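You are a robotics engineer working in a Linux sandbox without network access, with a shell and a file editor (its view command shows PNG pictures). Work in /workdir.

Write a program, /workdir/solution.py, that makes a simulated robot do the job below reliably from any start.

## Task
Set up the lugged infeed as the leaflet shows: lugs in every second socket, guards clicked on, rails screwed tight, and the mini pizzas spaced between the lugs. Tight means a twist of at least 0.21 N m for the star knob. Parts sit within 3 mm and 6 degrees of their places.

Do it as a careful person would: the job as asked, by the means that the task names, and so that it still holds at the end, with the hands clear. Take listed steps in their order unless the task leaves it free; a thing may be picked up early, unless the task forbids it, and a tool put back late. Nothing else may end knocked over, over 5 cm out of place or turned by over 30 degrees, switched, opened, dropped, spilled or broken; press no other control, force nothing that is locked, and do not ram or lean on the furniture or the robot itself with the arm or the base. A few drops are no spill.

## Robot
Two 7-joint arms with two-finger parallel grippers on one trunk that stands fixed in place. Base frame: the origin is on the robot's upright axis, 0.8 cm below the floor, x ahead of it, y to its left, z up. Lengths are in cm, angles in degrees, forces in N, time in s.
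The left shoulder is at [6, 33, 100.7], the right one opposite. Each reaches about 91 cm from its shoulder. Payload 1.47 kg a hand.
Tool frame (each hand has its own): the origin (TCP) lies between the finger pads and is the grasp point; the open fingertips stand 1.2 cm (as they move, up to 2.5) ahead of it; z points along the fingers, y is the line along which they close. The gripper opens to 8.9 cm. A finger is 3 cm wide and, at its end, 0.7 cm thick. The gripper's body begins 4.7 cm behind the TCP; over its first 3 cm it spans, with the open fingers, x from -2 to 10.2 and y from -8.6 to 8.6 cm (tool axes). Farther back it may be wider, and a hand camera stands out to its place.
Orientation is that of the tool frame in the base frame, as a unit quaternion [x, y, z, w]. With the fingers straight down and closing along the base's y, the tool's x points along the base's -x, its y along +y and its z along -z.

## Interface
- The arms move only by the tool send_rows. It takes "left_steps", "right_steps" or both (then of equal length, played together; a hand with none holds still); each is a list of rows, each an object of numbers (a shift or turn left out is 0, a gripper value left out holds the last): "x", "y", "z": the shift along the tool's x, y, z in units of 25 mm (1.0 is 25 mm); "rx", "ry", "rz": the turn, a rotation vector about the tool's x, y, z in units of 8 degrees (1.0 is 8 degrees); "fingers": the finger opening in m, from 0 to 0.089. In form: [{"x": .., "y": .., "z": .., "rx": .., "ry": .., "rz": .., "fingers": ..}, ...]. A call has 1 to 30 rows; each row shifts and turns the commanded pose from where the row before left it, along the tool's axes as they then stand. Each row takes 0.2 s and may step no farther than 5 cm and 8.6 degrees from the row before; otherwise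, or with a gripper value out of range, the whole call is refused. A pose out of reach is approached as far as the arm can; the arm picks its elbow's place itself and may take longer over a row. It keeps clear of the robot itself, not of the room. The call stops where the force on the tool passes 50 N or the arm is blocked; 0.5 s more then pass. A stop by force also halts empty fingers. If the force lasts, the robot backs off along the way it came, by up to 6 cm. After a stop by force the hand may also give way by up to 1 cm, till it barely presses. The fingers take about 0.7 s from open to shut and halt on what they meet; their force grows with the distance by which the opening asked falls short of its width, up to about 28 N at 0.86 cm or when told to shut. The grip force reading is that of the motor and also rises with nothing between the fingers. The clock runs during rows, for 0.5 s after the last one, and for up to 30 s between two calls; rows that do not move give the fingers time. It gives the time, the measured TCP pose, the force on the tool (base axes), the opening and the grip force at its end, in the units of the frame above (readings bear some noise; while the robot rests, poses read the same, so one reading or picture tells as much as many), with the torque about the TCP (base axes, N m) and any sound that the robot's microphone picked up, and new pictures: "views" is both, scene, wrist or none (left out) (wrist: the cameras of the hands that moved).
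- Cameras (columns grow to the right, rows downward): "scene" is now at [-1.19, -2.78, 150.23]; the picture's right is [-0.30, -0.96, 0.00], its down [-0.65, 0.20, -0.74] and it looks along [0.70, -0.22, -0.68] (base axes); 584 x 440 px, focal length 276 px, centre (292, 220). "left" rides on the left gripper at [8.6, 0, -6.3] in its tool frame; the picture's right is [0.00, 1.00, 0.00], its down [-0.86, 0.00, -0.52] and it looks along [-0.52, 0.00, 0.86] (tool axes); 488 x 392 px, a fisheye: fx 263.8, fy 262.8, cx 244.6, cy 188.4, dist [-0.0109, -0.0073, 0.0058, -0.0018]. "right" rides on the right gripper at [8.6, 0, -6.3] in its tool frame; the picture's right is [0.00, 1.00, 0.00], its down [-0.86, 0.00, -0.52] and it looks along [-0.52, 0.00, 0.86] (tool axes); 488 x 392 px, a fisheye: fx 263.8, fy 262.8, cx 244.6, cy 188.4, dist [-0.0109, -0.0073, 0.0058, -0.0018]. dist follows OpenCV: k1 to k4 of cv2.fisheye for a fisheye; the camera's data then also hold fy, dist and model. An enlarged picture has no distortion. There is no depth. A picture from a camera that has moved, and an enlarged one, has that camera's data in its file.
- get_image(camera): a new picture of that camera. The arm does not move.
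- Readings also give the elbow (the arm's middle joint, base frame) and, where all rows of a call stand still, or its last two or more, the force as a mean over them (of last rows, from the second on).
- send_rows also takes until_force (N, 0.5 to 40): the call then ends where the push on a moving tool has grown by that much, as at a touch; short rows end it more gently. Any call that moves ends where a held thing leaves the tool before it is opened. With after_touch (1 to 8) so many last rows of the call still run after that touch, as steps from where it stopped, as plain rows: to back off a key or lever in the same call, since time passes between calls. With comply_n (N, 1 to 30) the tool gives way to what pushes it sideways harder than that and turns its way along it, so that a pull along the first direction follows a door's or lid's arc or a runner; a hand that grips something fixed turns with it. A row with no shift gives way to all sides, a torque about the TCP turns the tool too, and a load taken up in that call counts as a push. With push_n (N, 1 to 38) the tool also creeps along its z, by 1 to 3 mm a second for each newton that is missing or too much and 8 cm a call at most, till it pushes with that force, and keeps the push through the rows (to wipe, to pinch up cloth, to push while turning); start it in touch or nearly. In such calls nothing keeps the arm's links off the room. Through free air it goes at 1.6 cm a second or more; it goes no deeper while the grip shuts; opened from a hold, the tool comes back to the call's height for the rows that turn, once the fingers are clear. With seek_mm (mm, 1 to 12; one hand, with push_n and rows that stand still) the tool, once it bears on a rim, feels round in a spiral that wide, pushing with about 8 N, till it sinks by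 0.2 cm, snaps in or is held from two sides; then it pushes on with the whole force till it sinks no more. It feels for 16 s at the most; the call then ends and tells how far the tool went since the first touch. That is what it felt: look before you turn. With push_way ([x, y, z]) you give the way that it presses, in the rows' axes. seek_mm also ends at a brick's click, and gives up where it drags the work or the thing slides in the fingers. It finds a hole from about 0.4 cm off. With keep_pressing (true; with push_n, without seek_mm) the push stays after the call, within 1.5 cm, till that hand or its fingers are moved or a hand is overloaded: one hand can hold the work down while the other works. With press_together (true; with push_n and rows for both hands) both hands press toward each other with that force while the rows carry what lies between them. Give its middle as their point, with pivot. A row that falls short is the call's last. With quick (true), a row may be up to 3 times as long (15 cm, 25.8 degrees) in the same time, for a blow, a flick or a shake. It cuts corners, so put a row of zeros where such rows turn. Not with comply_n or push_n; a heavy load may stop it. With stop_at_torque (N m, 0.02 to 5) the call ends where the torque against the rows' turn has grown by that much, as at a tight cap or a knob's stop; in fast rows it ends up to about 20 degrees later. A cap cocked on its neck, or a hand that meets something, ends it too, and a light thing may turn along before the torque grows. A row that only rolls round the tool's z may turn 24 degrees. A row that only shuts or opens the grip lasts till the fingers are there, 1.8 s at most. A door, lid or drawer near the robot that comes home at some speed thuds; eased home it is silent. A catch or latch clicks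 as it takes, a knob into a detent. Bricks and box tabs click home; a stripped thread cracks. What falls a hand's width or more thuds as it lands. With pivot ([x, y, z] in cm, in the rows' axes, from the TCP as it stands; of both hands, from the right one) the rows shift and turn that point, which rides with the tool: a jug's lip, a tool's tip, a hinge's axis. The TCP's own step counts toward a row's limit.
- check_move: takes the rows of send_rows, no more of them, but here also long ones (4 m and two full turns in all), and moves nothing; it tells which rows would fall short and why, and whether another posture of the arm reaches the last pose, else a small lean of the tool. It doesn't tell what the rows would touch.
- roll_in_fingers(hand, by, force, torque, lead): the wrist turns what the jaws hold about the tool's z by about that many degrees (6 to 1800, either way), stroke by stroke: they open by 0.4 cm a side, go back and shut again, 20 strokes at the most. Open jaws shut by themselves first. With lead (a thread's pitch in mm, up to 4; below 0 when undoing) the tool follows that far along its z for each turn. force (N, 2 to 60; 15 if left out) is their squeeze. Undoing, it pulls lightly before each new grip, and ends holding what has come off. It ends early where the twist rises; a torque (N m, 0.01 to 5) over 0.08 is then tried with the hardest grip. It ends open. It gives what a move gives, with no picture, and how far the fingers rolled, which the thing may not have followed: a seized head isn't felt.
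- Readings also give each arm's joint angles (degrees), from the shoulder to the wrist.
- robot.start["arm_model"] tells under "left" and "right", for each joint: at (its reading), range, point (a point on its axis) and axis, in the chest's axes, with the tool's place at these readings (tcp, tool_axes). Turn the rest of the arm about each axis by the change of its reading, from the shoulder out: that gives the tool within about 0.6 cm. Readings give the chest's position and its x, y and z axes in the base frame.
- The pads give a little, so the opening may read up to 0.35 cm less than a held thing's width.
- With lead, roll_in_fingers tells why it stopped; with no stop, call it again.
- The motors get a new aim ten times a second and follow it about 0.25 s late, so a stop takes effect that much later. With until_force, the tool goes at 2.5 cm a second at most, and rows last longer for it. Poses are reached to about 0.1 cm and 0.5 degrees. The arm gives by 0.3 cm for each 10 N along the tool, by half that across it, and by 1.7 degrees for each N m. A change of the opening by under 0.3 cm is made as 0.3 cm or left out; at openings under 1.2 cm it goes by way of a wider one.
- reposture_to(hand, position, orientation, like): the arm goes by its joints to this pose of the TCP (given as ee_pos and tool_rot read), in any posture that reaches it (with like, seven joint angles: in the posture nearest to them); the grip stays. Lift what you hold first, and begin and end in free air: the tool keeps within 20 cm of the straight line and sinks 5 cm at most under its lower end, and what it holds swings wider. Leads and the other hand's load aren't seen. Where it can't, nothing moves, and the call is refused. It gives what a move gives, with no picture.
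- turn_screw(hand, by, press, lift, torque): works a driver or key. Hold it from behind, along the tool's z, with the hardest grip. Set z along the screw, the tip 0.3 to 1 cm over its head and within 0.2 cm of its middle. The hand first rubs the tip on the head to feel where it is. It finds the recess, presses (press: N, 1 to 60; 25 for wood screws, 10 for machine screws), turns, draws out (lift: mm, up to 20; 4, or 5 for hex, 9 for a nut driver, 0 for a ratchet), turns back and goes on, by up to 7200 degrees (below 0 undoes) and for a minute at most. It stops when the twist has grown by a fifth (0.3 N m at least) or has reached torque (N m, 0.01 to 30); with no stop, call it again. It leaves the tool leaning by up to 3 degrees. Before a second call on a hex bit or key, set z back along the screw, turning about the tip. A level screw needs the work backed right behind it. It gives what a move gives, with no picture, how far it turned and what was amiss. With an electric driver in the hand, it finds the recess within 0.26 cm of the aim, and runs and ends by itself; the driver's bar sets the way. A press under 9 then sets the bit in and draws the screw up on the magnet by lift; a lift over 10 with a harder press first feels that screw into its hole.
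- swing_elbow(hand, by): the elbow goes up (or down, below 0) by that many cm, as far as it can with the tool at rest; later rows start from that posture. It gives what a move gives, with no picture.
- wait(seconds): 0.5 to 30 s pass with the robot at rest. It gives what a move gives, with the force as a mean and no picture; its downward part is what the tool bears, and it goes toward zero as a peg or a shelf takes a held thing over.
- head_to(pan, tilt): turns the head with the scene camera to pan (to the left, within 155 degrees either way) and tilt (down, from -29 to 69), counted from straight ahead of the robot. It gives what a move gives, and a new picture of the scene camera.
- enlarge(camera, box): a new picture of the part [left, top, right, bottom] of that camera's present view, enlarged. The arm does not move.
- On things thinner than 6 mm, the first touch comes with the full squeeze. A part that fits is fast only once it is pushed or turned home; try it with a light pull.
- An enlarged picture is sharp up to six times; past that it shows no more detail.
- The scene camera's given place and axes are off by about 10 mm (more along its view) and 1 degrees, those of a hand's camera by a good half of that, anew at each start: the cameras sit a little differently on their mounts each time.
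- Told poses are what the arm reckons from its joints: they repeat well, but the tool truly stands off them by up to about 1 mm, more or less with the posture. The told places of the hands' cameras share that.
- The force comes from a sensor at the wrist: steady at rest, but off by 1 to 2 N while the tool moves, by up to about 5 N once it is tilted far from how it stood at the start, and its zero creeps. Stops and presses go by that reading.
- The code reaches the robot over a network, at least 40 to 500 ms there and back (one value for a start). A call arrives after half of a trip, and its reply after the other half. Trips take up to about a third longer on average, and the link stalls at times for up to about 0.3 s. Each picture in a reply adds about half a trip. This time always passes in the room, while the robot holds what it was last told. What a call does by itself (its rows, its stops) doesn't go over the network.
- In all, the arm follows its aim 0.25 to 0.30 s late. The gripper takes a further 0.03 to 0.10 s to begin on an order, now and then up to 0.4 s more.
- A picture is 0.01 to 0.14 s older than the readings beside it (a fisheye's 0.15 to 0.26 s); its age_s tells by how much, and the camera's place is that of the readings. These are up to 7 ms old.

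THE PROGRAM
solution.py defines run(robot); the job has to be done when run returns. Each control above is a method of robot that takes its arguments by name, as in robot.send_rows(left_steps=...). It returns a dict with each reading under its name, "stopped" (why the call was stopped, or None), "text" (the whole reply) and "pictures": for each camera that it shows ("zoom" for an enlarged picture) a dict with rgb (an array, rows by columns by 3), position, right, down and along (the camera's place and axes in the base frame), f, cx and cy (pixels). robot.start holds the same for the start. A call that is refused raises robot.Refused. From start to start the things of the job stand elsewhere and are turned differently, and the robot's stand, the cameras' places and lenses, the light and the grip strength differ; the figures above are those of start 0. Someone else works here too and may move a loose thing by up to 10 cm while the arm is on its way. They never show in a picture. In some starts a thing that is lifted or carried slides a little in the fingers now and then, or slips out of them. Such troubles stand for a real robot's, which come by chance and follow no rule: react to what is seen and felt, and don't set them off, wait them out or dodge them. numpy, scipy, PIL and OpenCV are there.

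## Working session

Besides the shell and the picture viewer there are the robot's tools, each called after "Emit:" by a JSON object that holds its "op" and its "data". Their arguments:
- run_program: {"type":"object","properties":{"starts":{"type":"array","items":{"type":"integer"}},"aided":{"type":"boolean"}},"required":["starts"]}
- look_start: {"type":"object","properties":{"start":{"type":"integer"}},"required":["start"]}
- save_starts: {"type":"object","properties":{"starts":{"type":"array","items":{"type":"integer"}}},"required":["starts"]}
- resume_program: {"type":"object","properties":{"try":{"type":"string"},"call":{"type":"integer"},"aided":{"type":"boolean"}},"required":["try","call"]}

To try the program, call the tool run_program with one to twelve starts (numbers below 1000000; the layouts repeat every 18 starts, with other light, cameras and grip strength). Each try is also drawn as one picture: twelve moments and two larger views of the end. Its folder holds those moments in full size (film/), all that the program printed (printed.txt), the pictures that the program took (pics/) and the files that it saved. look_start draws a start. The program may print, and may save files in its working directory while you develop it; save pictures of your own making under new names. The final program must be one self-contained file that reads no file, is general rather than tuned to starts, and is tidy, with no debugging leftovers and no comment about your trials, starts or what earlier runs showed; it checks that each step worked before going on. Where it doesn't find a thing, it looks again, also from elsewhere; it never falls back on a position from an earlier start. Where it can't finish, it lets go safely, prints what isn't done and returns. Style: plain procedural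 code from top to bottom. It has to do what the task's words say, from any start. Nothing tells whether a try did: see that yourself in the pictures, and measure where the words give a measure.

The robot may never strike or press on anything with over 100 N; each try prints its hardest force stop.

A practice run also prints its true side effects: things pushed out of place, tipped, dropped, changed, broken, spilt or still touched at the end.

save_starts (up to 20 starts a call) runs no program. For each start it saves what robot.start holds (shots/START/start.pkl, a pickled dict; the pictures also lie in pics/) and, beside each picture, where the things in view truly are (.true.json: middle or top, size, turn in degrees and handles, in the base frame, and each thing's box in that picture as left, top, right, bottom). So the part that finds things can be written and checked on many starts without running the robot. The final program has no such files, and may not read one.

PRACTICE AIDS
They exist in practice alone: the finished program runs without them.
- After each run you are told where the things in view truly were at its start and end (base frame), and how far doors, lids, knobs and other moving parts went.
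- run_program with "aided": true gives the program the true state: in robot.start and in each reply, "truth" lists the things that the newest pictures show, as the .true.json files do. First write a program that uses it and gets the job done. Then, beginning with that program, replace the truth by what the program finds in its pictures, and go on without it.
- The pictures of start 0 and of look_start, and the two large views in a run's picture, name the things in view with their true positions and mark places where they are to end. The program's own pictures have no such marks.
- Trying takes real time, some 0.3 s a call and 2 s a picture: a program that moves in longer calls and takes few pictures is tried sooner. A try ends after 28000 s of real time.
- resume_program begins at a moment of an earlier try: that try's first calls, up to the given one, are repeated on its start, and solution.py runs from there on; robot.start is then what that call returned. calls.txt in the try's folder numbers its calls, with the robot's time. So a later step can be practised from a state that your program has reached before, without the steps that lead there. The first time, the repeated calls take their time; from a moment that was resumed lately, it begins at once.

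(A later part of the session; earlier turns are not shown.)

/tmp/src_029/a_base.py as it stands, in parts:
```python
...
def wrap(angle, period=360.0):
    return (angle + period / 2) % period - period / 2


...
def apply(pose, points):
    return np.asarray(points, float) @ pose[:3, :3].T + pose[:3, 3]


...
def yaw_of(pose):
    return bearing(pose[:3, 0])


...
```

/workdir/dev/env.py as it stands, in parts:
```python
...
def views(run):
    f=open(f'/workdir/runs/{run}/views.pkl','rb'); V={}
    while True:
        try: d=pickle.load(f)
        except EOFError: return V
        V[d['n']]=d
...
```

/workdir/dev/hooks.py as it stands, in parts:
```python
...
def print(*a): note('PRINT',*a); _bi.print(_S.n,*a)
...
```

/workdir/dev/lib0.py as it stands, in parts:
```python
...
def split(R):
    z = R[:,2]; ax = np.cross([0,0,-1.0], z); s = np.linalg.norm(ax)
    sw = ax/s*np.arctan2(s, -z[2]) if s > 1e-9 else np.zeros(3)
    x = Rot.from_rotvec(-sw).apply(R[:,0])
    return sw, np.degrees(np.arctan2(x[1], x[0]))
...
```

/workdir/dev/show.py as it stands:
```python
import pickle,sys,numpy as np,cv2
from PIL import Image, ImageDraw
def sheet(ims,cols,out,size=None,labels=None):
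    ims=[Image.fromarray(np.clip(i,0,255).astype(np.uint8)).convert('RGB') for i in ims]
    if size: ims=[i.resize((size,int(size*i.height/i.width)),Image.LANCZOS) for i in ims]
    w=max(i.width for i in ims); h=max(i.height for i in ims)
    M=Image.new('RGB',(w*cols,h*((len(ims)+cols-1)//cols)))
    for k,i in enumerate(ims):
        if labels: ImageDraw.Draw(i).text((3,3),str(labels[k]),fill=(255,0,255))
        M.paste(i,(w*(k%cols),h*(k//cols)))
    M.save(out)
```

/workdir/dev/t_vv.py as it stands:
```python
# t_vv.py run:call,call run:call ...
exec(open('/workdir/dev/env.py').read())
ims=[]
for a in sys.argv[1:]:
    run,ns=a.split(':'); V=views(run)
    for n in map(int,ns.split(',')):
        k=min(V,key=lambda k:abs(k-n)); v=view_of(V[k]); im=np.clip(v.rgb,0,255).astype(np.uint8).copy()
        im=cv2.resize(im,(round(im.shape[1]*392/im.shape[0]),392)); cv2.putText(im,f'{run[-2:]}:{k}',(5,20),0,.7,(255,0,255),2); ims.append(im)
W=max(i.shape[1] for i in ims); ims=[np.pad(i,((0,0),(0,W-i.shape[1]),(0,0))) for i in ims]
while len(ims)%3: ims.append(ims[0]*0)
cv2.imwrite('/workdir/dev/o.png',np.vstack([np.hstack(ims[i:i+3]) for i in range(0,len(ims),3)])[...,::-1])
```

Emit:
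{"op": "run_program", "data": {"starts": [49,56,57,58,59,60], "aided": true}}

```text
start 49: the program ran to its end; ended at 863 s after 525 calls; force stops 0; side effects: none; picture: runs/031_start49/film.png
truly, at the start (base frame, cm): pusher lug middle [66.1, 36.9, 76.0], turned -95.0 degrees; pusher lug middle [65.7, 31.9, 76.0], turned -95.0 degrees; pusher lug middle [70.6, 36.5, 76.0], turned -95.0 degrees; pusher lug middle [70.2, 31.6, 76.0], turned -95.0 degrees; pusher lug middle [75.1, 36.2, 76.0], turned -95.0 degrees; pusher lug middle [74.7, 31.2, 76.0], turned -95.0 degrees; guide rail middle [89.1, 19.7, 73.8], turned 89.0 degrees; guide rail middle [85.8, -34.7, 73.8], turned -91.0 degrees; pepperoni mini pizza middle [55.5, -49.1, 74.7], turned -84.0 degrees; spinach mini pizza middle [72.3, -55.3, 74.7], turned -34.0 degrees; pepperoni mini pizza middle [56.4, -57.0, 74.7], turned 16.0 degrees; spinach mini pizza middle [63.5, -48.2, 74.7], turned 66.0 degrees; pepperoni mini pizza middle [71.4, -47.3, 74.7], turned 116.0 degrees; sprocket guard middle [61.1, 9.1, 74.1], turned -100.0 degrees; sprocket guard middle [56.2, -19.1, 74.1], turned 86.0 degrees; star knob middle [58.8, 24.7, 74.4], turned -161.0 degrees
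truly, at the end (base frame, cm): pusher lug middle [73.3, 19.3, 78.7], turned -95.0 degrees; pusher lug middle [70.9, -10.7, 78.7], turned -94.0 degrees; pusher lug middle [72.5, 9.3, 78.7], turned -95.0 degrees; pusher lug middle [70.0, -20.6, 78.7], turned -95.0 degrees; pusher lug middle [71.7, -0.7, 78.7], turned -95.0 degrees; pusher lug middle [69.3, -30.6, 78.7], turned -95.0 degrees; guide rail middle [76.9, -6.1, 78.8], turned 85.0 degrees; guide rail middle [65.6, -5.1, 78.8], turned -95.0 degrees; pepperoni mini pizza middle [55.5, -49.1, 74.7], turned -84.0 degrees; spinach mini pizza middle [72.3, -55.3, 74.7], turned -34.0 degrees; pepperoni mini pizza middle [56.4, -57.0, 74.7], turned 16.0 degrees; spinach mini pizza middle [63.5, -48.2, 74.7], turned 66.0 degrees; pepperoni mini pizza middle [71.4, -47.3, 74.7], turned 116.0 degrees; sprocket guard middle [73.6, 23.2, 79.1], turned 85.0 degrees; sprocket guard middle [68.9, -34.5, 79.1], turned 85.0 degrees; star knob middle [58.8, 24.7, 74.4], turned -161.0 degrees
520 The infeed is set up.

start 56: the program ran to its end; ended at 2001 s after 1220 calls; force stops 0; side effects: none; picture: runs/031_start56/film.png
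truly, at the start (base frame, cm): pusher lug middle [57.7, 41.1, 76.8], turned -87.0 degrees; pusher lug middle [58.0, 36.1, 76.8], turned -87.0 degrees; pusher lug middle [62.2, 41.3, 76.8], turned -87.0 degrees; pusher lug middle [62.5, 36.3, 76.8], turned -87.0 degrees; pusher lug middle [66.7, 41.6, 76.8], turned -87.0 degrees; pusher lug middle [67.0, 36.6, 76.8], turned -87.0 degrees; guide rail middle [81.5, 28.3, 74.7], turned -78.0 degrees; guide rail middle [88.1, -20.6, 74.7], turned -88.0 degrees; pepperoni mini pizza middle [61.6, -42.8, 75.6], turned -90.0 degrees; spinach mini pizza middle [77.6, -50.8, 75.6], turned -40.0 degrees; pepperoni mini pizza middle [61.6, -50.8, 75.6], turned 10.0 degrees; spinach mini pizza middle [69.6, -42.8, 75.6], turned 60.0 degrees; pepperoni mini pizza middle [77.6, -42.8, 75.6], turned 110.0 degrees; sprocket guard middle [55.0, 17.1, 74.9], turned -70.0 degrees; sprocket guard middle [57.5, -15.2, 74.9], turned -84.0 degrees; star knob middle [51.7, 26.8, 75.2], turned -160.0 degrees
truly, at the end (base frame, cm): pusher lug middle [67.1, 24.6, 79.5], turned -87.0 degrees; pusher lug middle [68.8, -5.4, 79.5], turned -87.0 degrees; pusher lug middle [67.7, 14.6, 79.5], turned -87.0 degrees; pusher lug middle [69.3, -15.5, 79.5], turned -87.0 degrees; pusher lug middle [68.2, 4.6, 79.5], turned -87.0 degrees; pusher lug middle [69.9, -25.3, 79.5], turned -87.0 degrees; guide rail middle [75.3, -9.9, 81.2], turned 93.0 degrees; guide rail middle [75.5, -13.5, 79.7], turned -87.0 degrees; pepperoni mini pizza middle [61.6, -42.8, 75.6], turned -90.0 degrees; spinach mini pizza middle [77.6, -50.8, 75.6], turned -40.0 degrees; pepperoni mini pizza middle [61.6, -50.8, 75.6], turned 10.0 degrees; spinach mini pizza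 middle [69.6, -42.8, 75.6], turned 60.0 degrees; pepperoni mini pizza middle [77.6, -42.8, 75.6], turned 110.0 degrees; sprocket guard middle [67.0, 28.5, 79.9], turned -87.0 degrees; sprocket guard middle [70.1, -29.3, 79.9], turned 93.0 degrees; star knob middle [51.7, 26.8, 75.2], turned -160.0 degrees
160 Trying again, since the part is not in the fingers.
235 Trying again, since the part is not in the fingers.
404 Trying again, since the part is not in the fingers.
457 Trying again, since the guard is not where it was.
540 Trying again, since the part is not in the fingers.
630 Trying again, since the part is not in the fingers.
687 Trying again, since the part is not in the fingers.
725 Trying again, since no hand can get at the rail.
798 Trying again, since no hand can get at the rail.
821 Trying again, since the fingers met something.
838 Trying again, since no hand can get at the rail.
854 Trying again, since no hand can get at the rail.
877 Trying again, since the fingers met something.
1215 Stopped, since a rail could not be fitted. Not done: rails, star knobs, pizzas.

start 57: the program ran to its end; ended at 1708 s after 1094 calls; force stops 0; side effects: none; picture: runs/031_start57/film.png
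truly, at the start (base frame, cm): pusher lug middle [63.4, 30.7, 77.1], turned -96.0 degrees; pusher lug middle [62.8, 25.7, 77.1], turned -96.0 degrees; pusher lug middle [67.9, 30.2, 77.1], turned -96.0 degrees; pusher lug middle [67.3, 25.2, 77.1], turned -96.0 degrees; pusher lug middle [72.3, 29.7, 77.1], turned -96.0 degrees; pusher lug middle [71.8, 24.7, 77.1], turned -96.0 degrees; guide rail middle [86.8, 9.8, 74.9], turned -91.0 degrees; guide rail middle [79.7, -41.2, 74.9], turned -103.0 degrees; pepperoni mini pizza middle [50.5, -50.2, 75.8], turned -35.0 degrees; spinach mini pizza middle [66.4, -61.6, 75.8], turned -46.0 degrees; pepperoni mini pizza middle [50.5, -60.0, 75.8], turned 4.0 degrees; spinach mini pizza middle [59.2, -52.8, 75.8], turned 54.0 degrees; pepperoni mini pizza middle [67.2, -53.6, 75.8], turned 104.0 degrees; sprocket guard middle [54.3, 8.6, 75.2], turned -117.0 degrees; sprocket guard middle [52.1, -23.0, 75.2], turned -16.0 degrees; star knob middle [56.9, 20.2, 75.5], turned 141.0 degrees
truly, at the end (base frame, cm): pusher lug middle [69.9, 12.9, 79.8], turned -96.0 degrees; pusher lug middle [65.4, -26.9, 79.8], turned -98.0 degrees; pusher lug middle [68.8, 2.9, 79.8], turned -96.0 degrees; pusher lug middle [66.5, -17.0, 79.8], turned 85.0 degrees; pusher lug middle [67.6, -7.0, 79.8], turned -96.0 degrees; pusher lug middle [64.3, -36.8, 79.8], turned -96.0 degrees; guide rail middle [73.4, -22.5, 79.9], turned -97.0 degrees; guide rail middle [69.0, -22.2, 81.7], turned 85.0 degrees; pepperoni mini pizza middle [50.5, -50.2, 75.8], turned -35.0 degrees; spinach mini pizza middle [66.4, -61.6, 75.8], turned -46.0 degrees; pepperoni mini pizza middle [50.5, -60.0, 75.8], turned 4.0 degrees; spinach mini pizza middle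 [59.2, -52.8, 75.8], turned 54.0 degrees; pepperoni mini pizza middle [67.2, -53.6, 75.8], turned 104.0 degrees; sprocket guard middle [70.3, 16.7, 80.2], turned -96.0 degrees; sprocket guard middle [63.8, -40.7, 80.3], turned -96.0 degrees; star knob middle [56.9, 20.2, 75.5], turned 141.0 degrees
173 Trying again, since the part is not in the fingers.
199 Trying again, since the part is not in the fingers.
309 Trying again, since the part is not in the fingers.
335 Trying again, since the part is not in the fingers.
473 Trying again, since the part is not in the fingers.
563 Trying again, since the part is not in the fingers.
581 Trying again, since no hand can get at the rail.
604 Trying again, since the fingers met something.
621 Trying again, since no hand can get at the rail.
637 Trying again, since no hand can get at the rail.
660 Trying again, since the fingers met something.
677 Trying again, since no hand can get at the rail.
693 Trying again, since no hand can get at the rail.
716 Trying again, since the fingers met something.
829 Trying again, since the part is not in the fingers.
887 Trying again, since the part is not in the fingers.
917 Trying again, since no hand can get at the rail.
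946 Trying again, since no hand can get at the rail.
975 Trying again, since no hand can get at the rail.
1011 Trying again, since the fingers met something.
1037 Trying again, since no hand can get at the rail.
1053 Trying again, since no hand can get at the rail.
1089 Stopped, since a rail could not be fitted. Not done: rails, star knobs, pizzas.

start 58: the program ran to its end; ended at 1926 s after 974 calls; force stops 0; side effects: none; picture: runs/031_start58/film.png
truly, at the start (base frame, cm): pusher lug middle [59.4, 37.9, 76.6], turned -90.0 degrees; pusher lug middle [59.4, 32.9, 76.6], turned -90.0 degrees; pusher lug middle [63.9, 37.9, 76.6], turned -90.0 degrees; pusher lug middle [63.9, 32.9, 76.6], turned -90.0 degrees; pusher lug middle [68.4, 37.9, 76.6], turned -90.0 degrees; pusher lug middle [68.4, 32.9, 76.6], turned -90.0 degrees; guide rail middle [87.4, 21.5, 74.4], turned -90.0 degrees; guide rail middle [85.6, -30.0, 74.4], turned -86.0 degrees; pepperoni mini pizza middle [54.4, -39.5, 75.3], turned 128.0 degrees; spinach mini pizza middle [70.6, -52.2, 75.3], turned -53.0 degrees; pepperoni mini pizza middle [55.0, -48.6, 75.3], turned -3.0 degrees; spinach mini pizza middle [63.3, -42.1, 75.3], turned 173.0 degrees; pepperoni mini pizza middle [72.4, -44.4, 75.3], turned 97.0 degrees; sprocket guard middle [55.3, 13.5, 74.7], turned -76.0 degrees; sprocket guard middle [52.4, -26.0, 74.7], turned -98.0 degrees; star knob middle [53.7, 6.7, 75.0], turned 35.0 degrees
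truly, at the end (base frame, cm): pusher lug middle [67.9, 20.9, 79.3], turned -90.0 degrees; pusher lug middle [67.9, -9.2, 79.3], turned -90.0 degrees; pusher lug middle [67.9, 10.8, 79.3], turned -90.0 degrees; pusher lug middle [67.9, -19.1, 79.3], turned 90.0 degrees; pusher lug middle [67.8, 0.9, 79.3], turned -90.0 degrees; pusher lug middle [67.9, -29.1, 79.3], turned -90.0 degrees; guide rail middle [72.2, 8.1, 81.2], turned -93.0 degrees; guide rail middle [63.0, -14.2, 81.2], turned 90.0 degrees; pepperoni mini pizza middle [54.4, -39.5, 75.3], turned 128.0 degrees; spinach mini pizza middle [70.6, -52.2, 75.3], turned -53.0 degrees; pepperoni mini pizza middle [55.0, -48.6, 75.3], turned -3.0 degrees; spinach mini pizza middle [63.3, -42.1, 75.3], turned 173.0 degrees; pepperoni mini pizza middle [72.4, -44.4, 75.3], turned 97.0 degrees; sprocket guard middle [67.9, -33.0, 79.7], turned -90.0 degrees; sprocket guard middle [67.9, 24.8, 79.7], turned 90.0 degrees; star knob middle [53.7, 6.7, 75.0], turned 35.0 degrees
165 Trying again, since the part is not in the fingers.
239 Trying again, since the part is not in the fingers.
360 Trying again, since the guard is not where it was.
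384 Trying again, since the part is not in the fingers.
603 Trying again, since the part is not in the fingers.
647 Trying again, since the part is not in the fingers.
755 Trying again, since the part is not in the fingers.
969 Stopped, since a rail was not found. Not done: rails, star knobs, pizzas.

start 59: the program ran to its end; ended at 1734 s after 931 calls; force stops 0; side effects: none; picture: runs/031_start59/film.png
truly, at the start (base frame, cm): pusher lug middle [56.7, 48.0, 76.5], turned -88.0 degrees; pusher lug middle [56.9, 43.0, 76.5], turned -88.0 degrees; pusher lug middle [61.2, 48.2, 76.5], turned -88.0 degrees; pusher lug middle [61.4, 43.2, 76.5], turned -88.0 degrees; pusher lug middle [65.7, 48.3, 76.5], turned -88.0 degrees; pusher lug middle [65.9, 43.3, 76.5], turned -88.0 degrees; guide rail middle [80.8, 32.9, 74.3], turned -81.0 degrees; guide rail middle [82.1, -19.4, 74.3], turned -88.0 degrees; pepperoni mini pizza middle [56.8, -33.4, 75.2], turned -102.0 degrees; spinach mini pizza middle [70.8, -44.4, 75.2], turned -52.0 degrees; pepperoni mini pizza middle [55.2, -41.2, 75.2], turned -2.0 degrees; spinach mini pizza middle [64.6, -35.0, 75.2], turned 48.0 degrees; pepperoni mini pizza middle [72.5, -36.6, 75.2], turned 98.0 degrees; sprocket guard middle [52.1, 21.5, 74.6], turned -59.0 degrees; sprocket guard middle [52.7, -11.3, 74.6], turned -45.0 degrees; star knob middle [55.0, 2.3, 74.9], turned -67.0 degrees
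truly, at the end (base frame, cm): pusher lug middle [65.7, 31.3, 79.2], turned -88.0 degrees; pusher lug middle [66.7, 1.3, 79.2], turned -88.0 degrees; pusher lug middle [66.1, 21.3, 79.2], turned -89.0 degrees; pusher lug middle [67.0, -8.7, 79.2], turned -88.0 degrees; pusher lug middle [66.3, 11.3, 79.2], turned -88.0 degrees; pusher lug middle [67.3, -18.7, 79.2], turned -89.0 degrees; guide rail middle [71.7, 27.4, 81.1], turned 87.0 degrees; guide rail middle [68.4, -2.6, 81.2], turned 94.0 degrees; pepperoni mini pizza middle [56.8, -33.4, 75.2], turned -102.0 degrees; spinach mini pizza middle [70.8, -44.4, 75.2], turned -52.0 degrees; pepperoni mini pizza middle [55.2, -41.2, 75.2], turned -2.0 degrees; spinach mini pizza middle [64.6, -35.0, 75.2], turned 48.0 degrees; pepperoni mini pizza middle [72.5, -36.6, 75.2], turned 98.0 degrees; sprocket guard middle [65.6, 35.2, 79.6], turned 92.0 degrees; sprocket guard middle [67.4, -22.6, 79.6], turned 92.0 degrees; star knob middle [55.0, 2.3, 74.9], turned -67.0 degrees
264 Trying again, since the part is not in the fingers.
365 Trying again, since the part is not in the fingers.
618 Trying again, since the part did not go in.
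679 Trying again, since the part is not in the fingers.
926 Stopped, since a rail was not found. Not done: rails, star knobs, pizzas.

start 60: the program ran to its end; ended at 1867 s after 925 calls; force stops 0; side effects: none; picture: runs/031_start60/film.png
truly, at the start (base frame, cm): pusher lug middle [57.1, 33.9, 76.1], turned -86.0 degrees; pusher lug middle [57.4, 28.9, 76.1], turned -86.0 degrees; pusher lug middle [61.5, 34.3, 76.1], turned -86.0 degrees; pusher lug middle [61.9, 29.3, 76.1], turned -86.0 degrees; pusher lug middle [66.0, 34.6, 76.1], turned -86.0 degrees; pusher lug middle [66.4, 29.6, 76.1], turned -86.0 degrees; guide rail middle [83.8, 17.3, 74.0], turned -86.0 degrees; guide rail middle [86.6, -29.4, 74.0], turned -95.0 degrees; pepperoni mini pizza middle [58.0, -52.3, 74.9], turned -81.0 degrees; spinach mini pizza middle [76.6, -58.1, 74.9], turned 173.0 degrees; pepperoni mini pizza middle [59.3, -60.2, 74.9], turned 19.0 degrees; spinach mini pizza middle [65.9, -51.0, 74.9], turned 69.0 degrees; pepperoni mini pizza middle [73.8, -49.6, 74.9], turned 119.0 degrees; sprocket guard middle [55.7, 9.6, 74.2], turned -84.0 degrees; sprocket guard middle [56.3, -18.6, 74.2], turned -94.0 degrees; star knob middle [52.6, -3.8, 74.6], turned -152.0 degrees
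truly, at the end (base frame, cm): pusher lug middle [66.8, 17.6, 78.8], turned -85.0 degrees; pusher lug middle [69.1, -12.3, 78.8], turned -86.0 degrees; pusher lug middle [67.6, 7.6, 78.8], turned -86.0 degrees; pusher lug middle [69.8, -22.2, 78.8], turned -86.0 degrees; pusher lug middle [68.3, -2.3, 78.8], turned -86.0 degrees; pusher lug middle [70.6, -32.2, 78.8], turned -86.0 degrees; guide rail middle [62.0, -11.9, 80.7], turned 89.0 degrees; guide rail middle [74.3, -6.8, 79.0], turned 94.0 degrees; pepperoni mini pizza middle [58.0, -52.3, 74.9], turned -81.0 degrees; spinach mini pizza middle [76.6, -58.1, 74.9], turned 173.0 degrees; pepperoni mini pizza middle [59.3, -60.2, 74.9], turned 19.0 degrees; spinach mini pizza middle [65.9, -51.0, 74.9], turned 69.0 degrees; pepperoni mini pizza middle [73.8, -49.6, 74.9], turned 119.0 degrees; sprocket guard middle [66.5, 21.5, 79.2], turned -86.0 degrees; sprocket guard middle [70.8, -36.1, 79.2], turned 94.0 degrees; star knob middle [52.6, -3.8, 74.6], turned -152.0 degrees
177 Trying again, since the part is not in the fingers.
222 Trying again, since the part is not in the fingers.
367 Trying again, since the part is not in the fingers.
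505 Trying again, since the part is not in the fingers.
558 Trying again, since the part is not in the fingers.
729 Trying again, since the part is not in the fingers.
920 Stopped, since a rail was not found. Not done: rails, star knobs, pizzas.
```

```bash
cd /workdir; cat > dev/t_rl.py <<'E'
exec(open('/workdir/dev/env.py').read())
import re
for run in sys.argv[1:]:
    V=views(run); L=open(f'runs/{run}/log.txt').read().splitlines(); print('==',run)
    i0=[i for i,l in enumerate(L) if '> fit_rail' in l][0]; last=None; out=[]
    def rails(n):
        k=min([k for k in V if k>n] or [max(V)]); b=V[k]['bed']
        return f'v{k} '+' '.join('(%.1f,%.1f,%.1f'%tuple(apply(inv(b),t['centre']))+f" y{wrap(t['yaw']-yaw_of(b)):.0f} t{t['tilt']})" for t in V[k]['truth'] if 'rail' in t['name'] and (abs(apply(inv(b),t['centre'])[1])<12 or t['tilt']>3))
    for l in L[i0:]:
        n=int(l[:4]) if l[:4].strip().isdigit() else 0
        if m:=re.search(r'> (fit|drag|carry|seat|roll)_rail',l): out.append(m[1])
        elif 'PRINT' in l:
            r=rails(n); out.append(f"\n  {n} {l.split('since')[-1][:28]} "+(r if r[5:]!=last else '')); last=r[5:]
    print(' '.join(out))
E
python3 dev/t_rl.py 031_start56 031_start57 031_start58 031_start59 031_start60 | cut -c1-190
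```

```text
== 031_start56
fit drag carry 
  540  the part is not in the fing v546  drag carry 
  630  the part is not in the fing v636 (13.3,4.6,2.8 y4 t90) carry 
  687  the part is not in the fing v693 (-13.3,7.0,1.1 y4 t180) (13.3,4.5,2.8 y5 t90) 
  725  no hand can get at the rail  carry 
  798  no hand can get at the rail v803 (-4.6,-1.1,1.1 y-0 t180) (13.4,2.3,2.5 y5 t40) 
  821  the fingers met something. v827 (-4.6,-1.1,1.1 y-0 t180) (13.4,2.3,2.5 y5 t41) 
  838  no hand can get at the rail  
  854  no hand can get at the rail  
  877  the fingers met something. v883 (-4.6,-1.1,1.1 y-0 t180) (13.3,4.3,2.8 y5 t90) roll carry seat carry seat carry seat carry 
  1215  a rail could not be fitted. v1198 (-0.2,5.5,2.6 y180 t0) (3.4,5.6,1.1 y-0 t180)
== 031_start57
fit carry 
  563  the part is not in the fing v569 (14.5,2.4,2.5 y4 t41) 
  581  no hand can get at the rail v586 (14.4,2.4,2.5 y4 t41) 
  604  the fingers met something. v610 (14.4,2.4,2.5 y4 t42) 
  621  no hand can get at the rail  
  637  no hand can get at the rail  
  660  the fingers met something. v666 (14.5,2.4,2.5 y4 t43) 
  677  no hand can get at the rail  
  693  no hand can get at the rail  
  716  the fingers met something. v722 (14.3,4.4,2.8 y4 t90) drag drag carry 
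  829  the part is not in the fing v836 (-12.4,-6.0,1.0 y-1 t0) (17.9,0.9,1.0 y3 t0) carry 
  887  the part is not in the fing v893 (9.6,7.1,1.0 y-1 t180) (17.9,0.8,1.0 y2 t0) 
  917  no hand can get at the rail  
  946  no hand can get at the rail  
  975  no hand can get at the rail  
  1011  the fingers met something. v1017 (9.6,7.4,1.0 y0 t180) (17.9,0.8,1.0 y2 t0) 
  1037  no hand can get at the rail  
  1053  no hand can get at the rail  carry 
  1089  a rail could not be fitted. 
== 031_start58
fit drag carry 
  603  the part is not in the fing v609 (10.4,8.0,1.0 y172 t0) carry 
  647  the part is not in the fing v653 (10.1,-4.9,2.8 y180 t90) drag carry 
  755  the part is not in the fing v761 (-12.2,4.3,2.8 y-3 t90) (10.1,-4.9,2.8 y180 t90) 
  969  a rail was not found. Not d 
== 031_start59
fit carry 
  365  the part is not in the fing v371 (-10.0,2.7,2.8 y178 t90) drag carry seat 
  618  the part did not go in. v631 (-20.9,5.9,2.8 y174 t90) (9.2,6.8,4.1 y-180 t8) carry 
  679  the part is not in the fing v685 (-20.9,5.8,2.8 y175 t90) (9.0,1.6,2.9 y-178 t130) 
  926  a rail was not found. Not d 
== 031_start60
fit drag carry 
  505  the part is not in the fing v511 (-7.6,3.2,1.0 y114 t0) carry 
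  558  the part is not in the fing v564 (-9.8,-4.9,2.7 y179 t90) drag carry seat fit carry 
  729  the part is not in the fing v735 (4.1,-7.0,2.7 y175 t90) (-0.1,5.6,1.0 y180 t0) 
  920  a rail was not found. Not d v920 (4.1,-7.1,2.7 y175 t90) (-0.1,5.6,1.0 y180 t0)
```

```bash
cd /workdir; dev/L 031_start57 570 606 150 | grep "best_post\|survey\| q \|lower\|pinch" | sed -E 's/best_posture.*->//'; grep "look_down" runs/031_start60/log.txt | awk '$1>730 && $1<800 {printf "%s:(%s,%s) ",$1,$5,$6}'; python3 dev/t_vv.py 031_start57:581,601 031_start60:735,743,747 031_start59:685
```

```text
 578 995  (0.96,(14.14,5.16,0.50 y-175.6 t25.5),rail) 
 581 998 survey_rail right rail(14.14,5.16,0.50 y-175.6 t25.5) (0.00,3.75,0.30 y180.0 t0.0) -> None 
 581 998 q 0.98 False
 594 1010  (0.98,(14.08,5.17,0.47 y-175.6 t25.9),rail) 
 597 1013 survey_rail right rail(14.08,5.17,0.47 y-175.6 t25.9) (0.00,3.75,0.30 y180.0 t0.0) -> None 
 597 1013 q 0.98 False
 597 1013 > pinch_rail right rail(14.22,5.20,0.47 y-175.6 t25.9) grasp(2.80,-0.37,2.89 y0.0 t170.0) 
 604 1023 lower right (69.76,-23.88,82.11 y87.9 t164.1) 3 0.60 -> 1.34 at(11.45,4.02,4.56 y-175.7 t164.1) F[ 0.11 -0.99 0.7 ] T[0.04 0.02 0.03] w2.55 
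735:(7.06,-5.36) 738:(0,0) 741:(0,-14) 744:(18,-14) 747:(20,0) 752:(-18,-14) 755:(-20,0) 762:(24,17) 765:(36,-14) 768:(42,-1) 771:(34,19) 776:(-24,17) 779:(-36,-14) 782:(-39,-4) 787:(54,-6) 792:(-34,19) 795:(-52,-6) 
```

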